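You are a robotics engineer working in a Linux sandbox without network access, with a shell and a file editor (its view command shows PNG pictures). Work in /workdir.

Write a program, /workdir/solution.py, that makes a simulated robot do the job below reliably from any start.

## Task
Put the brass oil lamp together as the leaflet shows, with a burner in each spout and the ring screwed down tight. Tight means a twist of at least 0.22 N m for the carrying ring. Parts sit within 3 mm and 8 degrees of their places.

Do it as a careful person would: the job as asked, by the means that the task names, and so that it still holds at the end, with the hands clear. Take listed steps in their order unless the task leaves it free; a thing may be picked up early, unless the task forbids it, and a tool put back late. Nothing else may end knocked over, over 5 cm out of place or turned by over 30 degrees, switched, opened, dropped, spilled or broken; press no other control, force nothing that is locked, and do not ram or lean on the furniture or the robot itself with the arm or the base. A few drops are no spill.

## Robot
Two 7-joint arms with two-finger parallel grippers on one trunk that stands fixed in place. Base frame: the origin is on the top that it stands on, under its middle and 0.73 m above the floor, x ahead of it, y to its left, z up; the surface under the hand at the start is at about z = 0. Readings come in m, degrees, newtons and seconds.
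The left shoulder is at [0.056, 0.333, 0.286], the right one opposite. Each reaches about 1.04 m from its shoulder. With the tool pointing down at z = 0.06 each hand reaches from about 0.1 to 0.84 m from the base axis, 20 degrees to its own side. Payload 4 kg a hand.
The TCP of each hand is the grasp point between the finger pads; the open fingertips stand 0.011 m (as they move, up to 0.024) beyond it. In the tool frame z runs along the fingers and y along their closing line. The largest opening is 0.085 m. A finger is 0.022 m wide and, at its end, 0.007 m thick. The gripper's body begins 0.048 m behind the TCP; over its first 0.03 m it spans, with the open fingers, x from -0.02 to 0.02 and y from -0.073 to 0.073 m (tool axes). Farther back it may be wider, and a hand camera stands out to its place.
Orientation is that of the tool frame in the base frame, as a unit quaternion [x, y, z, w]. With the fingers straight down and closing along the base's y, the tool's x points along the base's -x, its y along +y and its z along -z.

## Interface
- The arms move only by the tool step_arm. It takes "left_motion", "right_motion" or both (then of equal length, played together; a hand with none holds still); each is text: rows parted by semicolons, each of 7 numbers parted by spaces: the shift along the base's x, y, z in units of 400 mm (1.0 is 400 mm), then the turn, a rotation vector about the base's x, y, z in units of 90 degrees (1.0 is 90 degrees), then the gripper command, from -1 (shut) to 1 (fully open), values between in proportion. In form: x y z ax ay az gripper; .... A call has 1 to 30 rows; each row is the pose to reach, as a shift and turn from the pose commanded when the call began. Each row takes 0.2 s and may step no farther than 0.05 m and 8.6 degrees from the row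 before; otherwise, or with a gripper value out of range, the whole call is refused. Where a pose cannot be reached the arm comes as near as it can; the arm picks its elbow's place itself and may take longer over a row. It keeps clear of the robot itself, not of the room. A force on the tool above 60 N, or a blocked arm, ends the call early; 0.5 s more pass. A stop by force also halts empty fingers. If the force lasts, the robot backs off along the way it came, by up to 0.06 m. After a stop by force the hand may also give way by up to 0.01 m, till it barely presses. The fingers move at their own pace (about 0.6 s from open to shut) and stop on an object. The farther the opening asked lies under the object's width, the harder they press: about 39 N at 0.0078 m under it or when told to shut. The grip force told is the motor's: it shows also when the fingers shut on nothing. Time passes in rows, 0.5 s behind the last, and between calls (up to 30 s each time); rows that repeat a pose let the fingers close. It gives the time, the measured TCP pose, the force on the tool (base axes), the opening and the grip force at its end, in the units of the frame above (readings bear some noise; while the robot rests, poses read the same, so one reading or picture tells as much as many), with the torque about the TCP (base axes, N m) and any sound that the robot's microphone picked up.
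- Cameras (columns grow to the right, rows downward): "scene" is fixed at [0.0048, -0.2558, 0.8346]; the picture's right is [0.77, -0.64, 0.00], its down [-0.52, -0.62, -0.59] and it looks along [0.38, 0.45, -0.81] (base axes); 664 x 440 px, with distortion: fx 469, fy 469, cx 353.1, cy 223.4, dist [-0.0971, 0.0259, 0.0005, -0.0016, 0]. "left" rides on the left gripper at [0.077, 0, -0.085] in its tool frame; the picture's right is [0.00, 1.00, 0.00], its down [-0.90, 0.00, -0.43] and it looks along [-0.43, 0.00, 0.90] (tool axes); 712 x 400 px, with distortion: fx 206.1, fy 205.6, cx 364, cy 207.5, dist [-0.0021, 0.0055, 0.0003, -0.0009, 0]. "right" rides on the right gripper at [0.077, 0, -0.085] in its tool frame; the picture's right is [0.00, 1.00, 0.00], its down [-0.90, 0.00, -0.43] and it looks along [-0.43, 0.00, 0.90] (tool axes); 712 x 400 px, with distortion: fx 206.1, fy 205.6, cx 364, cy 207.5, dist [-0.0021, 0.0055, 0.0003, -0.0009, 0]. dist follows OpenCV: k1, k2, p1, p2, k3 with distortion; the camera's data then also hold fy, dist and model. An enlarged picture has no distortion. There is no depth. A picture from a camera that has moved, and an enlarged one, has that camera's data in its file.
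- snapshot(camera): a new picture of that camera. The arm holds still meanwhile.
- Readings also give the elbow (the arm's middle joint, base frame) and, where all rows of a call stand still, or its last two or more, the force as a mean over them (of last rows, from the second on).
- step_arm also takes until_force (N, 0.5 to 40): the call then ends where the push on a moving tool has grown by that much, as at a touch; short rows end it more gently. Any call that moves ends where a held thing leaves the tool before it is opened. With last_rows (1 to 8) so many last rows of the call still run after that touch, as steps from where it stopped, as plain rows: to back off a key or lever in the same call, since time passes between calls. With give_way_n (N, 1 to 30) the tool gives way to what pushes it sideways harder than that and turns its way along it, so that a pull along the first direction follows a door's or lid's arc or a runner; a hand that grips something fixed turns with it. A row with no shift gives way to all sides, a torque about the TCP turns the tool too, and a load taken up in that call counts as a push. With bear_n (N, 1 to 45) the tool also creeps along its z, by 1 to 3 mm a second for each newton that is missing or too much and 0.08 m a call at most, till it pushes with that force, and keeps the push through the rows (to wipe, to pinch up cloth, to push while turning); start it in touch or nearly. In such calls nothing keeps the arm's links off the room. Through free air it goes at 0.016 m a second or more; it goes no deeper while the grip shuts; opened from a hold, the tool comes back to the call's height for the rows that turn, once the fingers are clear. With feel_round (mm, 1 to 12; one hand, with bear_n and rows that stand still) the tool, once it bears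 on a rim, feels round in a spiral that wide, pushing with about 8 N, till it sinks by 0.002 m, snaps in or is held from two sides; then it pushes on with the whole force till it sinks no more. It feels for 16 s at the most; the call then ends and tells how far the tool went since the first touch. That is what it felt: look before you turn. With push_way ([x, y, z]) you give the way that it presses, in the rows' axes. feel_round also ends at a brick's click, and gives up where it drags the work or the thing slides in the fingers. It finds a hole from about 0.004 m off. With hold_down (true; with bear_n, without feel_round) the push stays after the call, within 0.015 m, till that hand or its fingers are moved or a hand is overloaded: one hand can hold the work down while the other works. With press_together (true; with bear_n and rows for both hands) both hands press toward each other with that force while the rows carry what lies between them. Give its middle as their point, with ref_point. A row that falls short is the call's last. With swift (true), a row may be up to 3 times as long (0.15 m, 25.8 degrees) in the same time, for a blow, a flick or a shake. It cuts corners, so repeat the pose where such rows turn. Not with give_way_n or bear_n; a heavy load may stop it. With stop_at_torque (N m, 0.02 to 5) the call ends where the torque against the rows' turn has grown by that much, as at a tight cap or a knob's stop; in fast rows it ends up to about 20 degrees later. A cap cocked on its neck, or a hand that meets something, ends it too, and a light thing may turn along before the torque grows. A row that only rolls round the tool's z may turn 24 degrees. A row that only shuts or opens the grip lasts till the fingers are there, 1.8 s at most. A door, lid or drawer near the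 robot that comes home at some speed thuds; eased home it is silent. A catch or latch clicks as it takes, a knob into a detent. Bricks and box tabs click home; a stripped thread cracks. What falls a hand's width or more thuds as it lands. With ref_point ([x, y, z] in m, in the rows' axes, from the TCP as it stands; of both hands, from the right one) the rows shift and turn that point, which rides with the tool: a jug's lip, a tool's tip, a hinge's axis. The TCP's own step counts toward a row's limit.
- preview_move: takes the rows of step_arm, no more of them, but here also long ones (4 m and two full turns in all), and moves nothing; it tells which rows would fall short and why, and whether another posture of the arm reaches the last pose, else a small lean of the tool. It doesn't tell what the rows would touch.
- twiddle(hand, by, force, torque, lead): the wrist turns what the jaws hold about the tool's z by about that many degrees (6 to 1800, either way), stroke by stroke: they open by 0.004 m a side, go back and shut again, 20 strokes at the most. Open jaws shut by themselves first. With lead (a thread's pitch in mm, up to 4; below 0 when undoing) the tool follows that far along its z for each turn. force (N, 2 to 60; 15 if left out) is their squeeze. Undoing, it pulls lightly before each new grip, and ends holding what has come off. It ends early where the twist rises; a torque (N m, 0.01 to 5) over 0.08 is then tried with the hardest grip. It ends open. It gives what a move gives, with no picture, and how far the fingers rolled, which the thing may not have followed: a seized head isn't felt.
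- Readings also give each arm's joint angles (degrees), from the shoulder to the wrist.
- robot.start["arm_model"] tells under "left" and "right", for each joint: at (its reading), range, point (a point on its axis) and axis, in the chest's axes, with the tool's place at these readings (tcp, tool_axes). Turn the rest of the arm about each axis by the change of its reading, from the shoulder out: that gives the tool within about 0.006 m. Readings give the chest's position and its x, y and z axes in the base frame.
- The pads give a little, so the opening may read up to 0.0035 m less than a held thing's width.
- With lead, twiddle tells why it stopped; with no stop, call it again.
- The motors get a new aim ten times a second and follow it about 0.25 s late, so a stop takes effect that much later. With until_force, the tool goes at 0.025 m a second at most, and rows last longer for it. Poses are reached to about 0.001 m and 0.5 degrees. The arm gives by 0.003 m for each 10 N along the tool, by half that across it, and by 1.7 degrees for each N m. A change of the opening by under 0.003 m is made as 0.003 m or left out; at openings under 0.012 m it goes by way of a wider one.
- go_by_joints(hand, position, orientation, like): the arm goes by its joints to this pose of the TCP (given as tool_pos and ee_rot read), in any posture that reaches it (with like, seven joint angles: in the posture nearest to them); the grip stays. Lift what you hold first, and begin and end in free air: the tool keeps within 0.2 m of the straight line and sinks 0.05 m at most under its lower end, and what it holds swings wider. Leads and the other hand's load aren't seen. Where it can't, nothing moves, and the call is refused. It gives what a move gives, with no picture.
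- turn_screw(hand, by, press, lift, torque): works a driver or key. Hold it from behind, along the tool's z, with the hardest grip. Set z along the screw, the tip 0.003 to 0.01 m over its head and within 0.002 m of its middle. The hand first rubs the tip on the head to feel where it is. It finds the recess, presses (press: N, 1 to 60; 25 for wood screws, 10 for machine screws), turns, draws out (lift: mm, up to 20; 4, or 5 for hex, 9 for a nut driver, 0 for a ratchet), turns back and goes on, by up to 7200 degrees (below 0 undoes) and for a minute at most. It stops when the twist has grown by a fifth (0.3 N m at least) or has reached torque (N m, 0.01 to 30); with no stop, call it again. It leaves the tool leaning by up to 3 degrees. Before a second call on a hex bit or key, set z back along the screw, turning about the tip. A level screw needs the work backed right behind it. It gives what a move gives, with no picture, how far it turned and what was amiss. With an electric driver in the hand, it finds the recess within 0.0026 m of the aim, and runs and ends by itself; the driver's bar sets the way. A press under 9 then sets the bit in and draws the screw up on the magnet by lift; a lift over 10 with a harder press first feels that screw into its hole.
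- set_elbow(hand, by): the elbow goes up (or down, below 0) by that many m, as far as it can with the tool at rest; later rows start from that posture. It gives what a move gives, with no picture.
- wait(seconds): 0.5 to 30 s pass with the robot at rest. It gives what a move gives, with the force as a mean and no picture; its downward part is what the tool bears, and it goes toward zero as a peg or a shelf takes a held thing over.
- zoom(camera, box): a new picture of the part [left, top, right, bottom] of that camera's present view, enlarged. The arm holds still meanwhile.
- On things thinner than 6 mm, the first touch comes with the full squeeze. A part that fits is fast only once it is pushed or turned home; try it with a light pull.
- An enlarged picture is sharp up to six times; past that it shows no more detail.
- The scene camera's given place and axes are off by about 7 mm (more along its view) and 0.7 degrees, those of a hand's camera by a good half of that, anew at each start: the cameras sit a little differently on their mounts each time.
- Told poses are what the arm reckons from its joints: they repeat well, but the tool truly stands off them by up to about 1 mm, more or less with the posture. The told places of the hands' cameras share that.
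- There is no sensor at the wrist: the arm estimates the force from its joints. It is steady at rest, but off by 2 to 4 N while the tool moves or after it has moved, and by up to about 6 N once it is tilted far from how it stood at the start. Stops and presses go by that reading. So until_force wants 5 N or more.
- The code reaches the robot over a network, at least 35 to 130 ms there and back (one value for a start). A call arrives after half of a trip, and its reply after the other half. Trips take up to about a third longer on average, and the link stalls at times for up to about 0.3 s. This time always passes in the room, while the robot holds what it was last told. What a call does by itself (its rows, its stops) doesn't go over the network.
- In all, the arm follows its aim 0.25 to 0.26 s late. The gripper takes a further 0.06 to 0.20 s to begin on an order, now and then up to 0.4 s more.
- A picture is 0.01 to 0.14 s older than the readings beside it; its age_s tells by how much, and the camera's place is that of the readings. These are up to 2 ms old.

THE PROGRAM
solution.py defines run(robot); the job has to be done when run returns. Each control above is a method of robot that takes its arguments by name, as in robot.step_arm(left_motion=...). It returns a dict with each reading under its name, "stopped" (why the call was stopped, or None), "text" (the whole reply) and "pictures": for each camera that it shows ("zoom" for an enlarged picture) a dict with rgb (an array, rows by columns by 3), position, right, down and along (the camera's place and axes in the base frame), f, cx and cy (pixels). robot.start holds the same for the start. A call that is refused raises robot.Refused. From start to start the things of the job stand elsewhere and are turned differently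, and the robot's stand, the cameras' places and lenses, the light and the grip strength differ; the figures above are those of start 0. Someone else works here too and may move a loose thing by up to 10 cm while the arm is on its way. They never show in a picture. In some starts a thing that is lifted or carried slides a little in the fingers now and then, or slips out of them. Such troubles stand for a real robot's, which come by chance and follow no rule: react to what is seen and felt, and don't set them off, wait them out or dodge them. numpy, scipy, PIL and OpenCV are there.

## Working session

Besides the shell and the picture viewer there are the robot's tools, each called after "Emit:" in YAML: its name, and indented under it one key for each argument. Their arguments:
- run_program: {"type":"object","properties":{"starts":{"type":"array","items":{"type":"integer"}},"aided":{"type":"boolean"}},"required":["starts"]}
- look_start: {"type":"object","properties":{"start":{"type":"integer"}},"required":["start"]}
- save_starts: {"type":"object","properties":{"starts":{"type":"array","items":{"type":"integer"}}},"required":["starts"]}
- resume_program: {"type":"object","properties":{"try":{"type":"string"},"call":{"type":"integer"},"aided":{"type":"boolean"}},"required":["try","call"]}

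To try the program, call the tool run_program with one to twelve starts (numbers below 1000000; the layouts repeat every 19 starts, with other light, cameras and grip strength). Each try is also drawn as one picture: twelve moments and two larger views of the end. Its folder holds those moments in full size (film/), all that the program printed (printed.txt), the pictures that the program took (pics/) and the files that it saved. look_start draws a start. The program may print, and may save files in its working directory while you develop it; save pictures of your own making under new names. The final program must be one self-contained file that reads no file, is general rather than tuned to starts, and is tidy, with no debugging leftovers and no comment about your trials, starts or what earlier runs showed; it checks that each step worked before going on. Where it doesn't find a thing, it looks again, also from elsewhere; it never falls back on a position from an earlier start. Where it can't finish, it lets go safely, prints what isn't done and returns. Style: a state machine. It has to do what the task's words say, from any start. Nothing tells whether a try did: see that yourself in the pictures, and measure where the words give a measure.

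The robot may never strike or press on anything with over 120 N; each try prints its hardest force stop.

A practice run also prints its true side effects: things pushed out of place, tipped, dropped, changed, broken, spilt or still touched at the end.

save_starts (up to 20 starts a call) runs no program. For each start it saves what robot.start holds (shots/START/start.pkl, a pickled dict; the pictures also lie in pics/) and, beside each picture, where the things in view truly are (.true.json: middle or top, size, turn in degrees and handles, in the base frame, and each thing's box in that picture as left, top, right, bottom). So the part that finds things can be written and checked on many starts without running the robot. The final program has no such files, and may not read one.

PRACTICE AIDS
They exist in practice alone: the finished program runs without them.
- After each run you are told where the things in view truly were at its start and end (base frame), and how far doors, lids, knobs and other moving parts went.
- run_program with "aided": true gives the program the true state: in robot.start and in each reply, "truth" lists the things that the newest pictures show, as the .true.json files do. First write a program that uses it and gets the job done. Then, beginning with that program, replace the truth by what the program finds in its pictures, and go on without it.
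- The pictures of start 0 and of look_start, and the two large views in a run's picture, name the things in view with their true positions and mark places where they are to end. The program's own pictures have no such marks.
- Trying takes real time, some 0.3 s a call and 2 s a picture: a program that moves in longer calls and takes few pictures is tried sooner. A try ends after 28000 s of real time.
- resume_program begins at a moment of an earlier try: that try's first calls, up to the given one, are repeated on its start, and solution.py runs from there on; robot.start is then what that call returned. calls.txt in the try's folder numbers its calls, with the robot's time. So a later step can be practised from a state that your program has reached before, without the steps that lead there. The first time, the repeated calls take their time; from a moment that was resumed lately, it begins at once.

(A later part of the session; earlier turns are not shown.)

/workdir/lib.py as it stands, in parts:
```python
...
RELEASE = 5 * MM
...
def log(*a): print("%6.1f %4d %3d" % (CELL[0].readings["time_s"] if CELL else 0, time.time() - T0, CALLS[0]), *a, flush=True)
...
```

```bash
cd /workdir && for s in 71 74 75; do for v in A B C D; do echo -n "$s $v: "; grep "EXP $v" runs/045_start$s/log.txt | awk '{printf "%s ", $6}'; grep "EXP $v" runs/045_start$s/log.txt | tail -1 | awk '{print "  F",$7,$8}'; done; done; for s in 74 77 78; do echo "=== $s"; n=$(grep -n "TROUBLE the burner, or" runs/045_start$s/log.txt | head -1 | cut -d: -f1); sed -n "$((n-32)),$((n))p" runs/045_start$s/log.txt | grep -v "travel\|  grip " | cut -c1-170; done
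```

```text
71 A: 0 0 0 0 0 0 0 0 0 0 0 0 0 0 0 0 0 0 0 1 0 0 0 0 0 0 0 0 0 0   F 38.9 0.0079
71 B: 0 0 0 0 0 0 0 1 0 0 0 0 0 0 0 0 0 0 0 1 0 0 0 0 0 0 0 0 0 0   F 31.5 0.0079
71 C: 0 0 0 0 0 0 0 0 0 0 0 0 0 0 0 0 0 0 0 0 0 0 0 0 0 0 0 0 0 0   F 39.3 0.0079
71 D: 0 0 0 0 0 0 0 0 0 0 0 0 0 0 0 0 1 0 0 0 0 0 0 0 0 0 0 0 0 0   F 31.9 0.0079
74 A: 0 0 3 0 0 0 0 0 0 0 0 0 0 0 0 0 0 0 0 0 0 0 0 0 0 0 0 0 0 0   F 39.2 0.0078
74 B: 0 0 0 0 0 0 0 0 0 0 0 0 0 0 0 0 0 0 0 0 0 0 0 0 0 0 0 0 0 0   F 33.1 0.0078
74 C: 4 0 0 0 0 0 0 0 0 0 0 0 0 0 0 0 0 0 0 0 0 0 0 0 0 0 1 0 0 0   F 38.8 0.0078
74 D: 0 0 0 0 0 0 0 0 0 0 0 0 0 0 0 0 0 0 0 0 0 0 0 0 0 0 0 0 0 0   F 31.8 0.0078
75 A: 0 1 0 0 0 0 0 0 0 0 0 0 0 0 0 0 33 0 0 0 0 0 0 0 0 0 0 0 0 0   F 40.1 0.008
75 B: 0 1 0 1 0 0 0 0 0 0 0 0 0 0 0 0 2 0 0 0 0 0 0 0 0 0 0 0 0 0   F 31.5 0.008
75 C: 1 1 0 1 0 1 0 0 0 0 0 0 0 0 0 0 24 0 0 0 0 0 0 0 0 0 0 0 0 0   F 39.3 0.008
75 D: 0 1 0 0 0 0 0 0 0 0 0 0 0 0 0 0 0 0 0 0 0 0 0 0 0 0 0 0 0 0   F 32.5 0.008
=== 74
 385.7  418 213 == PICK
 391.8  423 215   jump right [ 68.4  -3.1  68.   87.2   2.7  93.8 104.8] [ -71.33  -29.88  -37.33   99.34  161.82 -104.49   46.88]
 391.8  423 216    refused: it found no way there; nothing moved
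 394.7  427 219    doubt burner 1.00
 397.9  430 221    refit burner 1.00 0.95 [-0.31 -0.17  0.08] 5.1 deg
 399.6  432 223    refit burner 0.99 0.96 [-0.01 -0.11 -0.03] 5.5 deg
 403.0  435 225    at grip [-0.04 -0.73  0.23] mm [ 0.04 -0.16 -0.32] deg [-0.4 -2.2  2.2]
 404.4  436 226    shut 0.0152 39.0 [-0.4 -2.1  2.2] [-0.04 -0.73  0.23] mm [ 0.04 -0.16 -0.32] deg
 406.7  440 228    in hand burner 1.00 [0.01 0.05 0.04] mm [ 0. -0.  0.] deg 0.0152
 406.7  440 228 == AIM
 406.7  440 228    seat cost 2.6 [367.78  -8.5  124.67]
 428.7  472 238    refit font 0.94 0.93 [ 1.07 -1.02 -0.16] 0.2 deg
 428.7  472 238       lamp [ 1.02 -1.01 -0.29] 0.0 deg
 428.7  473 239    in hand burner 1.00 [0.09 0.16 0.1 ] mm [ 0.   -0.04  0.  ] deg 0.0152
 428.7  473 239 == INSERT
 437.6  484 243    stopped: touch [361.23  -4.5  160.35] [-1.8 -0.8  2.3] 0.0152
 437.6  484 243    lower -6.0 -> 4.9 [0.35 0.33] [-1.8 -0.8  2.3] [0.31 0.07 0.25]
 437.6  484 243 == RELEASE
 456.0  502 252    refit foot 0.93 0.94 [-0.88  1.03  0.44] 0.1 deg
 456.0  502 252       lamp [-0.88  1.03  0.44] 0.0 deg
 456.0  502 252    on lamp? font 0.94 0.99 [393.39 -70.16 100.85] -64
 456.0  502 252    on lamp? burner 0.87 0.89 [ 421.86 -129.62  124.41] -65
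 456.0  502 252    on lamp? burner 0.87 0.90 [452.92 -41.48 124.43] 26
 456.0  502 252    on lamp? burner 0.51 0.75 [364.01 -10.87 124.62] 116
 456.0  502 252       leaning? 0.94 [ 1.92 -0.29  4.13] 25
 456.0  502 252    on lamp? burner 0.34 0.16 [333.03 -99.1  125.06] -155
 456.0  503 252    on lamp? dome 0.32 0.24 [392.81 -68.96 146.37] -0
 456.0  503 252 TROUBLE the burner, or another part, does not sit right
=== 77
 437.4  484 240 == PLAN
 437.4  486 240 plan burner True right 3.7 [ 298.54 -173.53  124.35] 0
 437.4  486 240 == PICK
 442.7  490 243    refit burner 0.91 0.91 [-0.29  0.18  0.33] 1.5 deg
 444.6  492 245    refit burner 0.99 0.93 [-0.09  0.15 -0.17] 10.0 deg
 448.2  495 247    at grip [-0.3   0.68  0.16] mm [0.16 0.21 0.15] deg [0.7 0.3 1.4]
 449.6  496 248    shut 0.0151 27.6 [0.9 0.3 1.9] [-0.36  0.73  0.09] mm [0.15 0.06 0.11] deg
 452.0  500 250    in hand burner 1.00 [-0.03  0.04  0.04] mm [-0.02 -0.35 -0.02] deg 0.0151
 452.0  500 250 == AIM
 452.0  500 250    seat cost 1.0 [ 298.54 -173.53  124.35]
 456.7  506 251   jump right [  22.6   -6.4   20.1   91.5    2.3   94.6 -120.3] [  35.32   -3.14    0.1    88.88    0.01   94.26 -116.1 ]
 470.7  525 261    refit font 0.84 0.93 [ 0.04 -0.84 -0.58] 0.2 deg
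 470.7  525 261       lamp [ 0.06 -0.88 -0.6 ] 0.1 deg
 470.7  527 262    in hand burner 0.98 [-0.1   0.69 -0.03] mm [-0.02  0.12 -0.03] deg 0.0151
 470.7  527 262 == INSERT
 478.6  537 265    stopped: touch [ 298.17 -167.01  158.26] [ 2.4 -1.7  1.1] 0.0151
 478.6  537 265    lower -6.0 -> 4.2 [ 0.28 -0.69] [ 2.4 -1.7  1.1] [-0.07  0.39 -0.1 ]
 478.6  537 265 == RELEASE
 497.5  555 273    refit foot 0.96 0.98 [-0.32  0.95  0.43] 0.5 deg
 497.5  555 273       lamp [-0.32  0.95  0.43] 0.0 deg
 497.5  556 273    on lamp? font 0.95 1.00 [ 355.45 -139.86  100.34] -63
 497.5  556 273    on lamp? burner 0.88 0.92 [ 385.34 -198.93  123.97] -63
 497.5  556 273    on lamp? burner 0.84 0.95 [ 414.19 -110.01  123.72] 27
 497.5  556 273    on lamp? burner 0.43 0.07 [324.73 -81.13 124.16] 117
 497.5  556 273    on lamp? burner 0.91 0.94 [ 296.58 -169.78  123.91] -153
 497.5  556 273    on lamp? dome 0.49 0.35 [ 355.38 -139.33  144.03] 0
 497.5  556 273 TROUBLE the burner, or another part, does not sit right
=== 78
 464.3  532 219 plan burner True left 9.0 [411.65 -49.89 122.8 ] 0
 464.3  532 219 == PICK
 479.8  543 225    refit burner 0.90 0.95 [ 0.13 -0.27  0.38] 0.5 deg
 481.5  545 227    refit burner 0.93 0.95 [-0.04 -0.06  0.05] 10.2 deg
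 484.9  548 229    at grip [-0.12 -0.02  0.41] mm [-0.04  0.08  0.18] deg [ 0.8 -1.3 -0.8]
 486.2  549 230    shut 0.0152 20.3 [ 0.8 -1.4 -0.7] [-0.12 -0.02  0.41] mm [-0.04  0.08  0.18] deg
 488.6  553 232    in hand burner 0.86 [ 0.3 -0.5  0.3] mm [-0.   -0.07 -0.02] deg 0.0152
 488.6  553 232 == AIM
 488.6  553 232    seat cost 2.2 [329.48  -4.15 122.91]
 505.9  578 241    refit font 0.97 0.93 [-0.22 -2.07  1.74] 0.3 deg
 505.9  578 241       lamp [-0.04 -2.    1.68] -0.1 deg
 505.9  579 242    in hand burner 0.90 [-0.21  0.14 -0.46] mm [-0.   -0.63 -0.06] deg 0.0152
 505.9  579 242 == INSERT
 516.2  590 246    stopped: touch [335.74  14.33 149.28] [ 1.5 -1.7  0.1] 0.0152
 516.2  590 246    lower -6.0 -> -0.3 [-0.04  0.11] [ 1.5 -1.7  0.1] [-0.38  0.58  0.04]
 516.2  590 246 == RELEASE
 538.0  606 257    refit foot 0.97 0.89 [-0.1   1.58 -0.66] 0.2 deg
 538.0  606 257       lamp [-0.1   1.58 -0.66] 0.0 deg
 538.0  606 257    on lamp? font 0.92 0.95 [347.42 -68.53 100.03] 106
 538.0  606 257    on lamp? burner 0.73 0.80 [328.61  -4.73 124.04] 107
 538.0  607 257       leaning? 0.55 [-2.94  2.13  4.59] 24
 538.0  607 257    on lamp? burner 0.26 0.05 [283.37 -87.34 123.8 ] -164
 538.0  607 257    on lamp? burner 0.84 0.84 [ 366.14 -132.35  123.56] -74
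 538.0  607 257    on lamp? burner 0.29 0.39 [411.76 -49.72 123.59] 16
 538.0  607 257    on lamp? dome 0.45 0.41 [347.22 -69.3  145.97] -0
 538.0  607 257 TROUBLE the burner, or another part, does not sit right
```

```bash
cd /workdir && export PYTHONPATH=$PYTHONPATH:/workdir && cat tr.py; grep -n "plan burner\|seat cost\|lower \|on lamp? burner\|leaning\|TROUBLE\|found\|inspect burner\|slipped" runs/045_start77/log.txt | cut -c1-150 | sed -n 8,100p
```

```text
import pickle,sys
V=pickle.load(open(f'runs/{sys.argv[1]}/views.pkl','rb'));key=sys.argv[2];t0,t1=map(float,sys.argv[3:5]);last=None
for k,v in enumerate(V):
    if not t0<=v['time']<=t1: continue
    s=' '.join('%s/%d'%(','.join('%d'%(c*1e3) for c in t['centre']),t['tilt']) for t in v['truth'] or [] if key in t['name'] and 'board' not in t['name'])
    if s!=last: print(k,v['time'],v['name'],v['hand'][0],'held' if v['held'] else '',s)
    last=s
33:  89.2  105  53 found burner [ 284.94 -307.88   22.5 ] 3
50: 130.6  140  72    seat cost 0.7 [ 355.71 -139.9    99.8 ]
57: 153.2  172  84    lower 110.0 -> 120.8 [ 0.58 -0.23] [ 0.  -0.8 -6.3] [-0.13  0.14 -0.02]
60: 157.5  179  88    lower 110.0 -> 110.4 [-0.15 -0.26] [ 0.8 -1.5 -5.3] [-0.04  0.18  0.17]
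62: 159.2  181  89    lower 100.0 -> 107.1 [-0.6  0.1] [-0.2  0.2 -3.6] [-0.1   0.19  0.09]
65: 164.1  189  94    lower 100.0 -> 101.3 [1.39 0.25] [-0.5  0.5 -3.9] [-0.07  0.37 -0.05]
66: 169.3  197  95    lower 10.0 -> 9.3 [1.3  0.05] [-2.9  0.4 -5.3] [-0.1   0.24  0.18]
69: 173.7  204  97    lower -6.0 -> -0.0 [0.75 0.32] [-0.4  0.1 -5.3] [-0.13  0.2   0.19]
77: 192.9  220 106    on lamp? burner 0.24 0.19 [ 387.75 -199.06  124.43] -60
78: 192.9  220 106    on lamp? burner 0.51 0.61 [ 413.58 -108.84  125.29] 29
79: 192.9  221 106       leaning? 0.60 [ 0.05 -1.84  3.98] 22
80: 192.9  221 106    on lamp? burner 0.31 0.22 [321.52 -82.39 124.64] 120
81: 192.9  221 106    on lamp? burner 0.39 0.10 [ 296.5  -173.83  124.39] -150
87: 209.2  235 115 inspect burner [np.float64(0.69), np.float64(0.85)] [ 340.12 -359.69   22.92] 0.1
90: 209.2  236 115 plan burner True right 3.3 [ 387.38 -198.66  124.64] 0
99: 226.2  251 127    seat cost 0.4 [ 387.38 -198.66  124.64]
106: 247.7  277 139    lower -6.0 -> 0.5 [ 0.51 -0.17] [ 0.9 -1.4  0.5] [-0.03  0.11  0.1 ]
114: 263.1  292 147    on lamp? burner 0.88 0.92 [ 388.64 -198.25  123.76] -60
115: 263.1  292 147    on lamp? burner 0.23 0.17 [ 413.84 -107.97  124.05] 30
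116: 263.1  292 147    on lamp? burner 0.36 0.26 [322.69 -82.02 124.26] 120
117: 263.1  292 147    on lamp? burner 0.39 0.15 [ 297.66 -173.55  124.02] -151
122: 275.5  304 155 inspect burner [np.float64(0.85)] [ 284.98 -307.76   22.84] 0.3
125: 275.5  305 155 plan burner True right 3.9 [ 413.85 -107.84  124.04] 0
134: 296.2  325 167    seat cost 0.8 [ 413.85 -107.84  124.04]
141: 320.0  359 179    lower -6.0 -> -0.8 [-0.02  0.28] [ 0.9 -1.1  1.7] [ 0.01  0.07 -0.04]
149: 337.2  376 187    on lamp? burner 0.87 0.93 [ 388.63 -197.76  124.09] -60
150: 337.2  376 187    on lamp? burner 0.88 0.91 [ 413.2  -107.3   123.98] 30
151: 337.2  376 187    on lamp? burner 0.35 0.28 [322.54 -81.98 124.36] 120
152: 337.2  376 187    on lamp? burner 0.35 0.19 [ 298.07 -173.51  124.23] -150
157: 346.9  386 195 inspect burner [np.float64(0.82)] [ 340.04 -307.49   23.1 ] 0.2
160: 346.9  388 195 plan burner True right 3.2 [323.24 -82.48 124.53] 0
169: 364.0  406 207    seat cost 0.4 [323.24 -82.48 124.53]
176: 390.1  444 221    lower -6.0 -> -1.6 [ 0.11 -0.18] [ 1.7 -2.3  1.9] [0.1  0.2  0.04]
184: 407.5  460 229    on lamp? burner 0.84 0.92 [ 388.9  -197.6   124.22] -60
185: 407.5  460 229    on lamp? burner 0.78 0.93 [ 413.15 -107.11  123.92] 30
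186: 407.5  461 229       leaning? 0.61 [0.9  2.06 4.62] 20
187: 407.5  461 229    on lamp? burner 0.87 0.96 [323.11 -82.81 124.23] 120
188: 407.5  461 229    on lamp? burner 0.42 0.28 [ 297.99 -173.39  124.26] -150
195: 437.4  484 240 inspect burner [np.float64(0.93)] [ 167.03 -325.58   16.69] 0.2
198: 437.4  486 240 plan burner True right 3.7 [ 298.54 -173.53  124.35] 0
207: 452.0  500 250    seat cost 1.0 [ 298.54 -173.53  124.35]
215: 478.6  537 265    lower -6.0 -> 4.2 [ 0.28 -0.69] [ 2.4 -1.7  1.1] [-0.07  0.39 -0.1 ]
223: 497.5  556 273    on lamp? burner 0.88 0.92 [ 385.34 -198.93  123.97] -63
224: 497.5  556 273    on lamp? burner 0.84 0.95 [ 414.19 -110.01  123.72] 27
225: 497.5  556 273    on lamp? burner 0.43 0.07 [324.73 -81.13 124.16] 117
226: 497.5  556 273    on lamp? burner 0.91 0.94 [ 296.58 -169.78  123.91] -153
228: 497.5  556 273 TROUBLE the burner, or another part, does not sit right
242: 541.6  596 305    on lamp? burner 0.80 0.94 [ 384.4  -199.41  124.36] -63
243: 541.6  596 305       leaning? 0.57 [ 2.06 -0.3   4.07] 22
244: 541.6  596 305    on lamp? burner 0.81 0.89 [ 413.22 -110.51  124.28] 27
245: 541.6  596 305       leaning? 0.53 [ 2.68 -0.63  4.6 ] 22
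246: 541.6  597 305    on lamp? burner 0.25 0.09 [324.65 -81.42 124.68] 117
247: 541.6  597 305    on lamp? burner 0.86 0.89 [ 295.45 -169.84  124.64] -153
249: 541.6  598 305 found burner [159.29  63.56  17.41] 177
253: 553.4  607 311 inspect burner [np.float64(0.9)] [158.79  63.64  18.41] 179.9
282: 553.4  658 311 TROUBLE no way to grip the burner
296: 621.1  714 342    on lamp? burner 0.92 0.93 [ 385.94 -198.61  124.  ] -63
297: 621.1  714 342    on lamp? burner 0.86 0.94 [ 414.41 -110.08  123.99] 27
298: 621.1  714 342    on lamp? burner 0.43 0.03 [325.2  -80.55 124.38] 117
299: 621.1  714 342    on lamp? burner 0.98 0.93 [ 296.95 -169.61  124.09] -153
304: 630.0  723 348 inspect burner [np.float64(0.93)] [159.79  63.68  17.37] 180.0
310: 630.0  729 348 plan burner False right 8.9 [163.     9.72   7.99] 90
320: 655.9  749 360    seat cost 2.4 [163.     9.72   7.99]
325: 673.7  770 368    lower -9.0 -> 0.1 [-0.32 -0.25] [ 2.1 -0.2  1.3] [-0.11  0.21  0.03]
330: 688.5  784 378 inspect burner [np.float64(0.68), np.float64(0.95)] [152.07  -4.07   8.1 ] 90.0
333: 688.5  785 378 plan burner True left 5.8 [325.43 -80.39 124.44] 0
343: 716.7  807 390    seat cost 2.3 [325.43 -80.39 124.44]
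350: 743.0  848 402    lower -6.0 -> 1.5 [0.06 0.52] [-1.  -1.3 -2.4] [-0.56  0.14  0.37]
359: 772.1  869 412    on lamp? burner 0.81 0.95 [ 383.98 -199.58  124.05] -64
360: 772.1  870 412       leaning? 0.52 [ 1.56 -0.31  3.79] 21
361: 772.1  870 412    on lamp? burner 0.85 0.88 [ 413.84 -111.41  124.09] 27
362: 772.1  870 412    on lamp? burner 0.87 0.88 [325.22 -81.55 124.4 ] 117
363: 772.1  870 412    on lamp? burner 0.87 0.90 [ 295.38 -169.41  124.26] -154
380: 801.7  896 428    seat cost 0.9 [ 354.75 -140.34  146.06]
386: 821.5  924 438    lower 64.0 -> 64.0 [-0.03 -0.5 ] [0.1 0.1 0.7] [-0.17  0.16  0.08]
387: 823.5  927 439    lower 54.0 -> 54.2 [ 0.07 -0.7 ] [ 0.6  0.5 -0.3] [-0.4   0.19  0.21]
388: 826.5  930 440    lower 10.0 -> 9.1 [0.09 0.01] [1.3 0.3 0.1] [-0.17  0.2   0.17]
391: 830.9  938 442    lower -6.0 -> 1.1 [0.47 0.04] [ 0.5 -0.9  1.4] [0.   0.21 0.06]
399: 850.8  953 451    on lamp? burner 0.77 0.86 [ 383.22 -199.34  125.02] -63
400: 850.8  954 451       leaning? 0.53 [ 0.51 -1.65  4.33] 22
401: 850.8  954 451    on lamp? burner 0.84 0.87 [ 413.43 -110.92  124.84] 26
402: 850.8  954 451    on lamp? burner 0.75 0.85 [324.28 -81.62 124.9 ] 116
403: 850.8  954 451       leaning? 0.61 [-1.94 -1.64  4.53] 22
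404: 850.8  954 451    on lamp? burner 0.78 0.87 [ 294.73 -169.21  125.07] -154
405: 850.8  955 451       leaning? 0.59 [-1.05 -1.62  3.96] 22
424: 881.8  985 466    seat cost 0.5 [ 354.27 -140.28  186.46]
430: 905.3 1015 478    lower 24.0 -> 23.8 [-0.24 -0.17] [ 0.7 -0.2 -0.8] [-0.12  0.13  0.06]
431: 907.3 1018 479    lower 14.0 -> 14.2 [-0.18 -0.36] [ 0.6 -0.3 -0.4] [-0.24  0.03  0.06]
432: 908.3 1019 480    lower 10.0 -> 9.9 [-0.08 -0.26] [-1.1 -0.2 -1.5] [-0.23 -0.24  0.03]
435: 913.7 1030 483    lower -6.0 -> -0.3 [-0.34  0.2 ] [-0.4  0.1  2.3] [-0.11 -0.05  0.08]
443: 931.0 1044 491    on lamp? burner 0.85 0.88 [ 385.09 -198.89  124.1 ] -63
444: 931.0 1045 491    on lamp? burner 0.90 0.93 [ 414.8  -110.99  123.74] 26
445: 931.0 1045 491    on lamp? burner 0.91 0.93 [326.18 -81.4  123.98] 116
```

```bash
cd /workdir && grep -n "plan burner\|seat cost\|lower \|on lamp? burner\|leaning\|TROUBLE\|found\|inspect burner\|slipped" runs/045_start78/log.txt | cut -c1-150 | sed -n 8,62p; ls -la runs/045_start7[78]/
```

```text
34:  93.7  112  57 found burner [ 190.09 -249.06   12.67] 26
51: 138.4  151  76    seat cost 0.6 [348.05 -67.44  98.35]
57: 155.9  181  86    lower 110.0 -> 110.2 [ 0.27 -0.13] [-0.2 -2.4 -4.9] [-0.19  0.18  0.14]
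58: 157.8  183  87    lower 100.0 -> 99.9 [0.17 0.37] [ 0.8 -2.3 -4.5] [ 0.04  0.4  -0.04]
59: 163.0  191  88    lower 10.0 -> 9.9 [-0.46  0.28] [ 1.1 -2.7 -4.9] [ 0.01  0.5  -0.09]
62: 167.6  197  90    lower -6.0 -> -0.7 [0.36 0.31] [ 0.6 -1.3 -2.3] [-0.12  0.39  0.03]
70: 188.4  212  99    on lamp? burner 0.26 0.05 [329.89  -5.16 123.34] 105
71: 188.4  212  99    on lamp? burner 0.31 0.10 [283.08 -87.59 123.49] -165
72: 188.4  212  99    on lamp? burner 0.22 0.07 [ 364.58 -133.84  122.83] -75
73: 188.4  212  99    on lamp? burner 0.33 0.26 [411.85 -52.15 123.09] 15
79: 205.5  225 108 inspect burner [np.float64(0.95)] [ 355.32 -151.09    6.52] 90.0
99: 205.5  256 108 plan burner False right 13.8 [163.    17.55   7.94] 90
109: 263.3  294 122    seat cost 3.8 [163.    17.55   7.94]
111: 268.1  301 124    refused: it found no way there; nothing moved
112: 268.1  301 124    seat cost 1.0 [163.    17.55   7.94]
117: 282.7  321 132    lower -9.0 -> -1.9 [-0.37  0.12] [ 1.2 -1.5 -0.8] [ 0.06  0.15 -0.04]
123: 311.7  345 144 inspect burner [np.float64(0.96)] [146.07  15.01   6.65] 89.8
127: 311.7  347 144 plan burner True right 8.8 [283.22 -87.21 123.24] 0
136: 333.3  368 156    seat cost 2.5 [ 364.89 -133.84  123.05]
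143: 356.6  404 168    lower -6.0 -> -1.6 [ 0.63 -0.62] [ 3.9 -1.2 -1.3] [0.55 0.33 0.83]
152: 381.9  427 179    on lamp? burner 0.35 0.21 [329.34  -3.75 122.6 ] 106
153: 381.9  427 179    on lamp? burner 0.26 0.07 [283.4  -86.34 122.52] -164
154: 381.9  427 179    on lamp? burner 0.83 0.84 [ 366.12 -131.73  122.45] -74
155: 381.9  427 179    on lamp? burner 0.42 0.35 [411.85 -49.81 122.65] 16
161: 394.1  442 187 inspect burner [np.float64(0.35), np.float64(0.9)] [ 282.65 -150.63    6.52] 89.9
176: 394.1  462 187 plan burner False left 7.4 [163.    17.55   7.94] 90
187: 437.8  497 201    seat cost 1.2 [163.    17.55   7.94]
192: 452.6  517 209    lower -9.0 -> -1.5 [-0.8  -0.33] [-0.4 -0.6 -2.5] [0.02 0.25 0.05]
197: 464.3  528 219 inspect burner [np.float64(0.98)] [151.76  31.29   6.4 ] 90.1
202: 464.3  532 219 plan burner True left 9.0 [411.65 -49.89 122.8 ] 0
211: 488.6  553 232    seat cost 2.2 [329.48  -4.15 122.91]
218: 516.2  590 246    lower -6.0 -> -0.3 [-0.04  0.11] [ 1.5 -1.7  0.1] [-0.38  0.58  0.04]
226: 538.0  606 257    on lamp? burner 0.73 0.80 [328.61  -4.73 124.04] 107
227: 538.0  607 257       leaning? 0.55 [-2.94  2.13  4.59] 24
228: 538.0  607 257    on lamp? burner 0.26 0.05 [283.37 -87.34 123.8 ] -164
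229: 538.0  607 257    on lamp? burner 0.84 0.84 [ 366.14 -132.35  123.56] -74
230: 538.0  607 257    on lamp? burner 0.29 0.39 [411.76 -49.72 123.59] 16
232: 538.0  607 257 TROUBLE the burner, or another part, does not sit right
246: 571.3  640 287    on lamp? burner 0.68 0.88 [329.37  -3.99 122.83] 106
247: 571.3  641 287       leaning? 0.49 [ 0.69 -2.9   4.74] 23
248: 571.3  641 287    on lamp? burner 0.26 0.02 [284.27 -86.27 122.94] -163
249: 571.3  641 287    on lamp? burner 0.83 0.86 [ 367.04 -131.44  122.61] -74
250: 571.3  642 287    on lamp? burner 0.37 0.40 [412.1  -48.55 123.05] 16
252: 571.3  644 287 found burner [ 190.65 -250.89   17.71] 1
256: 583.0  655 295 inspect burner [np.float64(0.42), np.float64(0.81)] [ 308.3  -393.24   15.52] 0.2
258: 588.1  663 299 inspect burner [np.float64(0.81), np.float64(0.8)] [ 308.29 -393.09   15.79] 0.2
261: 588.1  665 299 plan burner True right 2.0 [284.42 -86.64 123.  ] 0
270: 603.0  680 309    seat cost 1.0 [284.42 -86.64 123.  ]
277: 630.9  717 323    lower -6.0 -> 2.5 [-0.28  0.26] [-1.8  0.3  1.8] [-0.12 -0.28  0.13]
286: 653.1  736 334    on lamp? burner 0.87 0.89 [329.02  -3.73 122.56] 106
287: 653.1  736 334    on lamp? burner 0.85 0.87 [284.29 -86.28 122.41] -164
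288: 653.1  736 334    on lamp? burner 0.81 0.87 [ 366.9  -131.13  122.51] -74
289: 653.1  737 334       leaning? 0.50 [-1.94  1.41  4.42] 23
290: 653.1  737 334    on lamp? burner 0.37 0.38 [411.93 -47.9  122.82] 17
296: 673.2  753 344 inspect burner [np.float64(0.9)] [ 189.23 -250.65   15.93] 0.3
runs/045_start77/:
total 54620
drwxr-xr-x   4 agent agent     4096 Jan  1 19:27 .
drwxr-xr-x 129 agent agent     4096 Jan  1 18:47 ..
-rw-r--r--   1 agent agent    20764 Jan  1  1970 calls.txt
drwxr-xr-x   2 agent agent     4096 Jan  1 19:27 film
-rw-r--r--   1 agent agent  1746234 Jan  1  1970 film.png
-rw-r--r--   1 agent agent    72315 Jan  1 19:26 log.txt
-rw-r--r--   1 agent agent  4941095 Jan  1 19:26 marks.pkl
drwxr-xr-x   2 agent agent    36864 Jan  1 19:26 pics
-rw-r--r--   1 agent agent     1240 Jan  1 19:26 printed.txt
-rw-r--r--   1 agent agent   126425 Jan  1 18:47 solution.py
-rw-r--r--   1 agent agent 48949884 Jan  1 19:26 views.pkl

runs/045_start78/:
total 39020
drwxr-xr-x   4 agent agent     4096 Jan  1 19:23 .
drwxr-xr-x 129 agent agent     4096 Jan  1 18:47 ..
-rw-r--r--   1 agent agent    18970 Jan  1  1970 calls.txt
drwxr-xr-x   2 agent agent     4096 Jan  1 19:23 film
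-rw-r--r--   1 agent agent  1771115 Jan  1  1970 film.png
-rw-r--r--   1 agent agent    62662 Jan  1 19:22 log.txt
-rw-r--r--   1 agent agent  4555658 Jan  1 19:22 marks.pkl
drwxr-xr-x   2 agent agent    28672 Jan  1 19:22 pics
-rw-r--r--   1 agent agent      335 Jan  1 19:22 printed.txt
-rw-r--r--   1 agent agent   126425 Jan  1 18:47 solution.py
-rw-r--r--   1 agent agent 33354929 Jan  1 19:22 views.pkl
```

```bash
cd /workdir && echo 77; python tr.py 045_start77 wick 395 560 | cut -c1-150; echo; python tr.py 045_start77 wick 930 1300 | cut -c1-150 | head -30; echo 78; python tr.py 045_start78 wick 460 545 | cut -c1-150; sed -n 207,216p runs/045_start77/log.txt | cut -c1-170;  sed -n 219,233p runs/045_start78/log.txt | cut -c1-170 | grep -v "burner"
```

```text
77
78 398.3 RELEASE r  412,-108,141/0 167,-327,17/0 323,-84,141/0 388,-198,141/0
86 452.0 PICK r held 412,-108,141/0 167,-326,38/0 323,-84,141/0 388,-198,141/0
87 459.3 AIM r held 412,-108,141/0 296,-163,407/50 323,-84,141/0 388,-198,141/0
88 465.2 AIM r held 412,-108,141/0 297,-74,177/0 323,-84,141/0 388,-198,141/0
89 468.1 AIM r held 412,-108,141/0 198,-198,177/0 323,-84,141/0 388,-198,141/0
90 470.7 AIM r held 412,-108,141/0 298,-174,176/0 323,-84,141/0 388,-198,141/0
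91 470.7 AIM r held 412,-108,141/0 298,-173,176/0 323,-84,141/0 388,-198,141/0
92 486.4 RELEASE r  414,-111,141/0 296,-170,141/0 159,63,17/180 385,-200,141/0

161 931.0 RELEASE r  414,-112,141/0 296,-170,141/0 325,-82,141/0 384,-200,141/0
181 1217.3 CHECK r  413,-110,141/0 -241,578,-722/90 317,-37,8/90 384,-199,141/0
78
69 460.3 CHOOSE l  153,31,8/90 190,-251,17/0 366,-131,141/0 309,-393,17/0
75 488.6 PICK l held 153,32,29/90 190,-251,17/0 366,-131,141/0 309,-393,17/0
76 495.7 AIM l held 330,-2,294/0 190,-251,17/0 366,-131,141/0 309,-393,17/0
77 500.4 AIM l held 279,98,173/0 190,-251,17/0 366,-131,141/0 309,-393,17/0
78 503.5 AIM l held 430,23,174/0 190,-251,17/0 366,-131,141/0 309,-393,17/0
79 505.9 AIM l held 330,-2,174/0 190,-251,17/0 366,-131,141/0 309,-393,17/0
81 529.0 RELEASE l  329,-4,141/0 190,-251,17/0 367,-132,141/0 309,-393,17/0
 452.0  500 250    seat cost 1.0 [ 298.54 -173.53  124.35]
 456.7  506 251   jump right [  22.6   -6.4   20.1   91.5    2.3   94.6 -120.3] [  35.32   -3.14    0.1    88.88    0.01   94.26 -116.1 ]
 462.5  513 255   travel right 1 9 1.9 [  57.   36.   -8.  105.   29.   86. -161.] miss 1 None
 470.7  525 261    refit font 0.84 0.93 [ 0.04 -0.84 -0.58] 0.2 deg
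 470.7  525 261       lamp [ 0.06 -0.88 -0.6 ] 0.1 deg
 470.7  527 262    in hand burner 0.98 [-0.1   0.69 -0.03] mm [-0.02  0.12 -0.03] deg 0.0151
 470.7  527 262 == INSERT
 478.6  537 265    stopped: touch [ 298.17 -167.01  158.26] [ 2.4 -1.7  1.1] 0.0151
 478.6  537 265    lower -6.0 -> 4.2 [ 0.28 -0.69] [ 2.4 -1.7  1.1] [-0.07  0.39 -0.1 ]
 478.6  537 265 == RELEASE
 516.2  590 246 == RELEASE
 529.0  598 250   travel left 36 0 2.8 [ -37.  -72.  -41.  131.  -67.   73. -146.] miss 13 None
 534.9  603 254   travel left 15 4 1.4 [-27.  46. -68.  87.  -4.  69. -92.] miss 2 None
 538.0  605 256   travel left 8 0 2.7 [  47.   50.  -45.   33.   34.  103. -100.] miss 2 None
 538.0  606 257    refit foot 0.97 0.89 [-0.1   1.58 -0.66] 0.2 deg
 538.0  606 257       lamp [-0.1   1.58 -0.66] 0.0 deg
 538.0  606 257    on lamp? font 0.92 0.95 [347.42 -68.53 100.03] 106
 538.0  607 257       leaning? 0.55 [-2.94  2.13  4.59] 24
 538.0  607 257    on lamp? dome 0.45 0.41 [347.22 -69.3  145.97] -0
 538.0  607 257 == RECOVER
```

```bash
cd /workdir && grep -n "" runs/045_start77/log.txt | awk '/gauge/{p=1} p{print} /TROUBLE a burner/{if(p)exit}' | grep -v "rise\|== SCREW\|before" | cut -c1-175 | awk 'NR<45 || NR>75'; grep -n "on lamp? dome" runs/045_start78/log.txt | head -3; grep -n "^SURE\|^LOST\|FAIR" src/m3_vision.py | head -3; python tr.py 045_start77 lamp 930 1300 | cut -c1-150 | head
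```

```text
495:1030.5 1165 546    gauge 1.6
496:1036.8 1176 549    stopped: touch [ 355.47 -139.91  273.26] [ 2.   2.  -3.8] 0.0077
497:1036.8 1176 549    lower 0.0 -> 4.6 [-0.13 -0.1 ] [ 2.   2.  -3.8] [-0.16  0.2   0.09]
499:1039.6 1186 550    turned 70  total 70 z 273.0 wrist -61 [-1.7 -1.5 10. ] [-0.23  0.19  0.15] 0.0077
502:1045.5 1194 554    regrip [ 0.6 -1.3 -0.3]
503:1051.7 1213 555    turned 191  total 262 z 278.6 wrist 127 [ 0.3 -3.2 10.2] [-0.25  0.14  0.06] 0.008
506:1063.8 1225 560    regrip [-0.8  0.9 -1.8]
507:1069.6 1241 561    turned 180  total 441 z 278.7 wrist 127 [-2.3 -0.2 12.7] [-0.41  0.07  0.05] 0.0077
510:1081.7 1253 566    regrip [-0.2 -1.8  0. ]
511:1087.9 1275 567    turned 179  total 621 z 278.2 wrist 127 [-0.5 -3.3 11.9] [-0.3   0.    0.07] 0.008
514:1099.6 1287 572    regrip [ 1.2 -0.5 -0.2]
515:1106.7 1311 573    turned 180  total 800 z 277.5 wrist 127 [ 1.1 -3.4  9.8] [-0.2   0.    0.22] 0.0077
518:1118.3 1324 578    regrip [-0.5  0.1 -1.3]
519:1124.2 1347 579    turned 180  total 980 z 276.6 wrist 127 [-0.1 -3.4 11.7] [-0.16  0.2   0.03] 0.0077
522:1136.0 1363 584    regrip [ 2.4  0.  -0.5]
523:1142.2 1388 585    turned 179  total 1159 z 276.4 wrist 127 [ 0.7 -2.7 10.8] [-0.38 -0.04  0.08] 0.008
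526:1153.7 1401 590    regrip [ 2.5 -1.  -0.1]
527:1159.5 1424 591    turned 180  total 1339 z 275.4 wrist 126 [-0.6 -3.7 11.8] [-0.1  -0.25  0.09] 0.0077
530:1171.4 1437 596    regrip [-2.3 -2.5 -1.4]
531:1173.2 1443 597    turned 41  total 1380 z 275.8 wrist -10 [-1.2 -3.1 11.5] [-0.12  0.27  0.08] 0.008
534:1178.7 1451 601    regrip [ 2.9 -1.6 -1.8]
535:1178.7 1451 601 == TIGHTEN
536:1181.9 1461 603    turned 3  total 1383 z 275.2 wrist -7 [-1.9 -5.  20.8] [-0.24  0.39  0.03] 0.0077
538:1183.0 1465 604    turned 3  total 1385 z 275.2 wrist -4 [-1.1 -6.4 17.2] [0.1  0.29 0.04] 0.0077
540:1184.0 1469 605    turned 3  total 1388 z 275.1 wrist -2 [-1.2 -6.4 18.8] [0.15 0.32 0.22] 0.0077
542:1185.0 1473 606    turned 3  total 1392 z 275.1 wrist 2 [-1.5 -6.8 20. ] [0.1  0.28 0.16] 0.0077
544:1186.0 1477 607    turned 3  total 1394 z 275.1 wrist 4 [-0.6 -7.  18.1] [0.1  0.24 0.16] 0.0077
546:1187.0 1481 608    turned 3  total 1398 z 275.0 wrist 8 [-1.8 -5.2 19.3] [-0.08  0.3   0.12] 0.0077
548:1188.0 1484 609    turned 3  total 1400 z 275.0 wrist 10 [-2.1 -3.8 18. ] [-0.32  0.19  0.11] 0.0077
550:1189.0 1488 610    turned 3  total 1403 z 274.9 wrist 13 [-1.6 -4.8 17.5] [-0.06  0.24  0.04] 0.0077
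552:1190.1 1491 611    turned 3  total 1407 z 274.9 wrist 16 [-1.4 -4.7 18.5] [-0.16  0.36 -0.02] 0.0077
554:1191.1 1495 612    turned 3  total 1409 z 274.9 wrist 19 [-1.1 -3.6 18.5] [-0.28  0.41  0.06] 0.0077
556:1192.1 1499 613    turned 3  total 1412 z 274.8 wrist 22 [-1.9 -3.9 20.2] [-0.25  0.23  0.1 ] 0.0077
558:1193.1 1502 614    turned 3  total 1415 z 274.8 wrist 25 [-3.1 -4.3 20.7] [-0.17  0.07  0.14] 0.0077
560:1194.1 1506 615    turned 3  total 1419 z 274.8 wrist 28 [-3.6 -4.2 18.8] [-0.31  0.    0.  ] 0.0077
562:1195.1 1510 616    turned 3  total 1421 z 274.7 wrist 31 [-3.9 -4.8 18.2] [-0.14 -0.17  0.01] 0.0077
564:1196.2 1513 617    turned 3  total 1425 z 274.6 wrist 34 [-2.  -4.3 18. ] [-0.14  0.2   0.03] 0.0077
566:1197.2 1517 618    turned 3  total 1427 z 274.6 wrist 37 [-1.7 -4.4 17.6] [-0.22  0.33  0.11] 0.0077
568:1198.2 1520 619    turned 3  total 1430 z 274.5 wrist 40 [-1.8 -4.4 17.1] [-0.17  0.01  0.06] 0.008
570:1199.2 1523 620    turned 3  total 1433 z 274.4 wrist 43 [-1.7 -4.5 18. ] [-0.14  0.18  0.12] 0.008
572:1200.2 1527 621    turned 3  total 1436 z 274.4 wrist 46 [-2.8 -5.2 17.1] [ 0.08 -0.07  0.19] 0.008
574:1201.2 1529 622    turned 3  total 1439 z 274.3 wrist 48 [-3.8 -5.1 18.6] [-0.04  0.03  0.24] 0.008
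576:1202.2 1532 623    turned 3  total 1442 z 274.1 wrist 51 [-3.2 -5.6 18.2] [-0.14 -0.03  0.12] 0.008
578:1203.2 1535 624    turned 3  total 1445 z 274.0 wrist 54 [-2.4 -5.  15.8] [-0.04  0.09  0.21] 0.008
74: 188.4  212  99    on lamp? dome 0.37 0.18 [346.64 -69.43 143.68] 0
156: 381.9  427 179    on lamp? dome 0.62 0.68 [347.64 -68.54 144.55] 0
231: 538.0  607 257    on lamp? dome 0.45 0.41 [347.22 -69.3  145.97] -0
176:LOST, FAIR, SURE = 0.45, 0.6, 0.82
239:        if better - doubt > merit and (better > FAIR or not doubt):
161 931.0 RELEASE r  355,-141,111/0 355,-141,123/0
162 940.6 CHOOSE r  355,-141,111/0 355,-141,123/0 606,-150,133/0
170 971.1 AIM r held 355,-141,111/0 355,-141,123/0
177 1019.1 AIM r held 355,-141,111/0 355,-141,123/0 606,-150,133/0
181 1217.3 CHECK r  355,-140,111/0 354,-140,123/0 606,-150,133/0
185 1235.7 SURVEY r  355,-140,111/0 354,-140,123/0
186 1238.9 SURVEY r  355,-140,111/0 354,-140,123/0 606,-150,133/0
187 1247.2 SURVEY l  355,-140,111/0 354,-140,123/0
190 1256.5 SURVEY l  355,-140,111/0 354,-140,123/0 606,-150,133/0
```

```bash
cd /workdir && cat > /tmp/s.py <<'EOF'
import re,glob,numpy as np
rows=[]
for f in sorted(glob.glob('runs/03[789]_*/log.txt')+glob.glob('runs/04[0235]_*/log.txt')):
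    L=open(f).read().split('\n'); cur=None
    for i,l in enumerate(L):
        m=re.search(r'plan (burner|font|dome|shade holder|ring) (True|False)',l)
        if m: cur=m.groups()
        if '== RELEASE' in l and cur==('burner','True'):
            k=max(j for j in range(i) if ' lower ' in L[j])
            m=re.search(r'-> (\S+) \[([^\]]*)\] \[([^\]]*)\]',L[k]); h=float(m.group(1)); F=np.array(m.group(3).split(),float)
            nxt=next(x for x in L[i+1:] if '== ' in x)
            yaws=[int(x.split()[-1]) for x in L[:i] if 'on lamp? font' in x][-1:]+[int(x.split()[-1]) for x in L[i:] if 'on lamp? font' in x][:1]
            rows.append((h,f[5:16],'RECOVER' in nxt,(yaws[-1]-yaws[0]+45)%90-45,np.array(m.group(2).split(),float)))
h=np.array([r[0] for r in rows]);print(len(h),np.histogram(h,[-5,-2,-1,0,1,2,3,4,5,8]))
for r in sorted(rows,key=lambda r:-r[0]):
    if r[0]>3 or r[2] or abs(r[3])>2: print(r)
EOF
python /tmp/s.py; sed -n 253,310p runs/045_start77/log.txt | grep "grip\|plan\|inspect" | cut -c1-150 | awk 'NR<14 || NR>29'
```

```text
238 (array([ 4, 54, 93, 50, 12,  9,  3, 11,  2]), array([-5, -2, -1,  0,  1,  2,  3,  4,  5,  8]))
(5.5, '043_start68', False, 0, array([-0.28, -0.47]))
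(5.1, '045_start73', False, 0, array([0.32, 0.2 ]))
(4.9, '045_start74', True, 4, array([0.35, 0.33]))
(4.7, '043_start66', False, -1, array([ 0.52, -0.23]))
(4.5, '045_start76', False, 0, array([ 0.44, -0.64]))
(4.4, '043_start68', False, 0, array([-0.47,  0.07]))
(4.4, '045_start77', False, 0, array([-0.49,  0.53]))
(4.2, '043_start63', False, -1, array([-0.24,  0.18]))
(4.2, '045_start77', True, -3, array([ 0.28, -0.69]))
(4.1, '043_start69', False, 0, array([-0.45,  0.25]))
(4.0, '043_start64', False, 0, array([0.98, 0.72]))
(4.0, '043_start65', False, 0, array([ 0.89, -0.18]))
(4.0, '043_start68', False, 1, array([-0.36, -0.05]))
(3.7, '043_start66', False, -1, array([0.96, 0.24]))
(3.5, '045_start74', False, 0, array([-0.45, -0.8 ]))
(3.2, '043_start70', False, 0, array([-0.07,  0.21]))
(0.5, '043_start66', False, -3, array([1.03, 0.2 ]))
(-0.3, '045_start78', True, 0, array([-0.04,  0.11]))
 553.4  607 311 inspect burner [np.float64(0.9)] [158.79  63.64  18.41] 179.9
 553.4  608 311    grip burner 16 cost 184.6 right gap [-23.83   2.31] [-100.    0.   13.    5.  259.  299.] cover 0.85
 553.4  612 311    grip burner 16 cost 106.1 left gap [-7.99  1.97] [-26.   0.   4.   7.   6.  64.] cover 0.58
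 553.4  614 311    grip burner 16 cost 79.3 left gap [-3.6   1.63] [-24.   0.   1.   5. 361.  80.] cover 0.41
 553.4  616 311    grip burner 16 cost 101.5 left gap [-7.56  2.34] [ 23.   1.   5.   8. 186.  38.] cover 0.46
 553.4  618 311    grip burner 16 cost 84.3 left gap [-4.44  1.3 ] [ 24.   1.   3.   6. 187.  98.] cover 0.52
 553.4  622 311    grip burner 16 cost 227.6 left gap [-50.79   3.24] [ 95.   1.   4.   2. 183. 138.] cover 0.94
 553.4  623 311    grip burner 16 cost 194.9 left gap [-32.65   2.19] [141.   1.   3.  -6. 186.  43.] cover 0.45
 553.4  624 311    grip burner 16 cost 225.7 right gap [-47.8    2.29] [-135.    0.    3.   -6.    3.  210.] cover 0.51
 553.4  625 311    grip burner 16 cost 161.9 left gap [  1.12 -13.98] [-145.    0.    1.    1.   42.  192.] cover 0.44
 553.4  627 311    grip burner 16 cost 177.8 right gap [-20.59   1.05] [ 99.   1.  13.   7.  85. 288.] cover 0.67
 553.4  631 311    grip burner 16 cost 110.3 left gap [-8.91  3.31] [ 25.   1.   4.   7. 184.  63.] cover 0.49
 553.4  632 311    grip burner 16 cost 85.0 left gap [-4.49  1.54] [-24.   0.   3.   6.   7.  39.] cover 0.52
 630.0  723 348 inspect burner [np.float64(0.93)] [159.79  63.68  17.37] 180.0
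 630.0  724 348    grip burner 16 cost 188.7 right gap [-25.95   2.18] [-99.   0.  17.   5. 393. 166.] cover 0.83
 630.0  727 348    grip burner 16 cost 6.7 left gap [3.76 3.19] [-85.   1.   4.   5. 131. 320.] cover 0.82
 630.0  728 348    grip burner 16 cost 38.5 right gap [3.04 1.4 ] [114.   1.   3.  -0. 311. 224.] cover 0.62
 630.0  729 348    grip burner 16 cost 8.9 right gap [2.48 2.17] [138.   0.   2.   4. 312. 204.] cover 0.48
 630.0  729 348 plan burner False right 8.9 [163.     9.72   7.99] 90
```

```bash
cd /workdir && for f in m4_arms m5_grips m6_cell m7_job m3_vision m2_models m1_geometry; do diff src_040/$f.py src_043/$f.py; done | cut -c1-190 | grep -v "twist\|ring" | head -120; cat >> /tmp/s.py <<'EOF'
import collections
D=collections.defaultdict(list)
for r in rows: D[r[1][:3]].append(r[0])
for k,v in D.items(): print(k,len(v),np.round(np.percentile(v,[0,10,25,50,75,90,100]),1))
EOF
python /tmp/s.py | tail -7
```

```text
8c8
< LIFT = 0.035
---
> LIFT = {FONT: 0.035, BURNER: 0.021, DOME: 0.035, SHADE: 0.035, RING: 0.035}
66c66
<     folds: at how many turns about the vertical it may sit (0: at any).
---
>     folds: at how many turns about the vertical it may sit (0: at any).  hover: how far above the entry it is aimed.
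70a71
>     hover: float = 0.025
110c111
< def gap_at_seat(tools, width, entry, bodies):
---
> def gap_at_seat(tools, width, seat, bodies):
113c114
<                   + [gap(pose(UP * rise) @ tools, width, bodies) for rise in np.arange(0, entry + 0.03, 0.022)], axis=0)
---
>                   + [gap(pose(UP * rise) @ tools, width, bodies) for rise in np.arange(seat.entry + seat.hover, 0, -0.022)], axis=0)
143,144c144,145
<             checks += [(pose(UP * rise) @ picks, shut, self.others) for rise in (LIFT / 2, LIFT)]
<         at_seat = gap(places, shut, self.others, rough) if rough else gap_at_seat(places, shut, self.seat.entry, self.others)
---
>             checks += [(pose(UP * rise) @ picks, shut, self.others) for rise in LIFT[self.part.model] * np.array([0.5, 1])]
>         at_seat = gap(places, shut, self.others, rough) if rough else gap_at_seat(places, shut, self.seat, self.others)
188c189
<         plan = Plan(costs[0], hand, self.width, self.play, grip, pinch, self.part.pose, Seat(seat, self.seat.entry, self.seat.folds))
---
>         plan = Plan(costs[0], hand, self.width, self.play, grip, pinch, self.part.pose, replace(self.seat, pose=seat))
217,218c218,219
<         costs += gap_cost(gap_at_seat(tools, max(arm.held_width, 0), seat.entry, others) + MM)
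<         options += [(Seat(poses[k], seat.entry, seat.folds), costs[k]) for k in varied_best(-costs, angles[:, None] // 45, 30)[:3]]
---
>         costs += gap_cost(gap_at_seat(tools, max(arm.held_width, 0), seat, others) + MM)
>         options += [(replace(seat, pose=poses[k]), costs[k]) for k in varied_best(-costs, angles[:, None] // 45, 30)[:3]]
8a9
> ALOFT = 0.08
10a12
> LEANING = turns("z", range(0, 360, 45)) @ pose((-2 * MM, 0, 4.4 * MM)) @ turn("y", 22)
58c60
<     def seats(self, model):
---
>     def seats(self, model, *without):
63,64c65,67
<             return [Seat(spout, entry) for spout in spouts
<                     if all(apart(spout, burner.pose)[0] > 0.02 for burner in self.on_lamp(BURNER))]
---
>             burners = [body for body in self.things(*without) if body.model is BURNER]
>             return [Seat(spout, entry, hover=0.012 if self.on_lamp(SHADE) else Seat.hover) for spout in spouts
>                     if all(apart(spout, burner.pose)[0] > 0.02 for burner in burners)]
193,197c196,200
<         if self.foot:
<             foot, agrees = fit_pose(views, self.foot, 3 * MM, others=self.mounted)
<             if agrees > FAIR:
<                 return
<         foot = find(FOOT, views, [], self.rng)
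---
>         foot, agrees = fit_pose(views, self.foot, 3 * MM, others=self.mounted) if self.foot else (None, 0)
>         if agrees < FAIR:
>             foot = find(FOOT, views, [], self.rng)
>         elif misfit(foot, self.foot) < 2 * MM:
>             return
234c237
<         self.loose = [body for body, (_, agrees) in zip(self.loose, fits) if agrees > 0.7]
---
>         self.loose = [body for body, (_, agrees) in zip(self.loose, fits) if agrees > 0.7 or body.lowest > ALOFT]
243a247,264
>     def read_seat(self, views, model, seat, before):
>         """Notes whether such a part is on the seat.  One that sits askew counts as loose."""
>         others = self.lamp() + [body for body in before if body.model is not model and body.model in self.unmounted()]
>         guesses = [body for body in before if body.model is model and model.folds]
>         guesses += [Body(model, shifted(seat.pose, UP * rise) @ turn("z", spin)) for rise in ((0, 4 * MM) if model is RING else [0])
>                     for spin in (np.arange(0, 360 / model.folds, 12) if model.folds else [0])]
>         body, agrees = best_fit(views, guesses, 4 * MM, SEAT_SLACK, others, enough=0.75)
>         brass = brass_share(views, body, others)
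>         log("   on lamp?", model.name, "%.2f %.2f" % (agrees, brass), body.pose[:3, 3] * 1e3, "%.0f" % yaw_of(body.pose))
>         if model is BURNER and agrees < SURE and not brass < 0.5:
>             leaning, better = best_fit(views, [Body(model, seat.pose @ lean) for lean in LEANING], 2 * MM, leeway(1, 4), others)
>             log("      leaning? %.2f" % better, (leaning.pose - seat.pose)[:3, 3] * 1e3, round(tilt_of(leaning.pose)))
>             if better > max(agrees + 0.05, FAIR) and tilt_of(leaning.pose) > 10:
>                 self.loose.append(leaning)
>                 return
>         if np.nanmean([agrees, brass]) > 0.65:
>             self.mounted.append(body)
> 
248c269
<         self.mounted = []
---
>         self.mounted, self.loose = [], [body for body in self.loose if body.lowest < ALOFT]
250d270
<             known = [body for body in before if body.model is model]
252,259c272
<                 others = self.lamp() + [body for body in before if body.model is not model and body.model in self.unmounted()]
<                 spins = np.arange(0, 360 / model.folds, 12) if model.folds else [0]
<                 rises = (0, 4 * MM) if model is RING else [0]
<                 guesses = [Body(model, shifted(seat.pose, UP * rise) @ turn("z", spin)) for rise in rises for spin in spins]
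<                 body, agrees = best_fit(views, (known if model.folds else []) + guesses, 4 * MM, SEAT_SLACK, others, enough=0.75)
<                 log("   on lamp?", model.name, "%.2f %.2f" % (agrees, brass_share(views, body, others)), body.pose[:3, 3] * 1e3, "%.0f" % yaw_of(body.pose))
<                 if np.nanmean([agrees, brass_share(views, body, others)]) > 0.65:
<                     self.mounted.append(body)
---
>                 self.read_seat(views, model, seat, before)
6d5
< HOVER = 0.025
14c13,14
< MOST_TURNS, PITCH = 8, 1.25 * MM
---
> PITCH = 1.25 * MM
> FREE_TURN, MOST_TURN = 1380, 2900
31c31
---
84c84
<         yield [SCREW_HOLD] if part.model is RING else holds, cell.seats(part.model)
---
>         yield [SCREW_HOLD] if part.model is RING else holds, cell.seats(part.model, part)
88c88
<         onward = [seat.pose for seat in cell.seats(part.model)]
---
>         onward = [seat.pose for seat in cell.seats(part.model, part)]
125c125
<             arm.travel(behind(STAND_OFF), [behind(0), shifted(behind(0), UP * LIFT)])
037 32 [-1.6 -1.3 -1.1 -0.8 -0.2  0.1  0.7]
038 32 [-3.3 -1.8 -1.3 -0.8 -0.4  0.1  0.6]
039 33 [-1.6 -1.2 -0.9 -0.4  0.1  0.8  1.1]
040 33 [-2.2 -1.6 -1.3 -0.3  0.1  0.5  1.6]
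042 33 [-2.  -1.4 -1.1 -0.7  0.   0.2  1.1]
043 32 [-1.8 -1.7 -0.5  0.7  3.8  4.2  5.5]
045 43 [-1.6 -1.4 -0.8  0.2  2.4  4.1  5.1]
```

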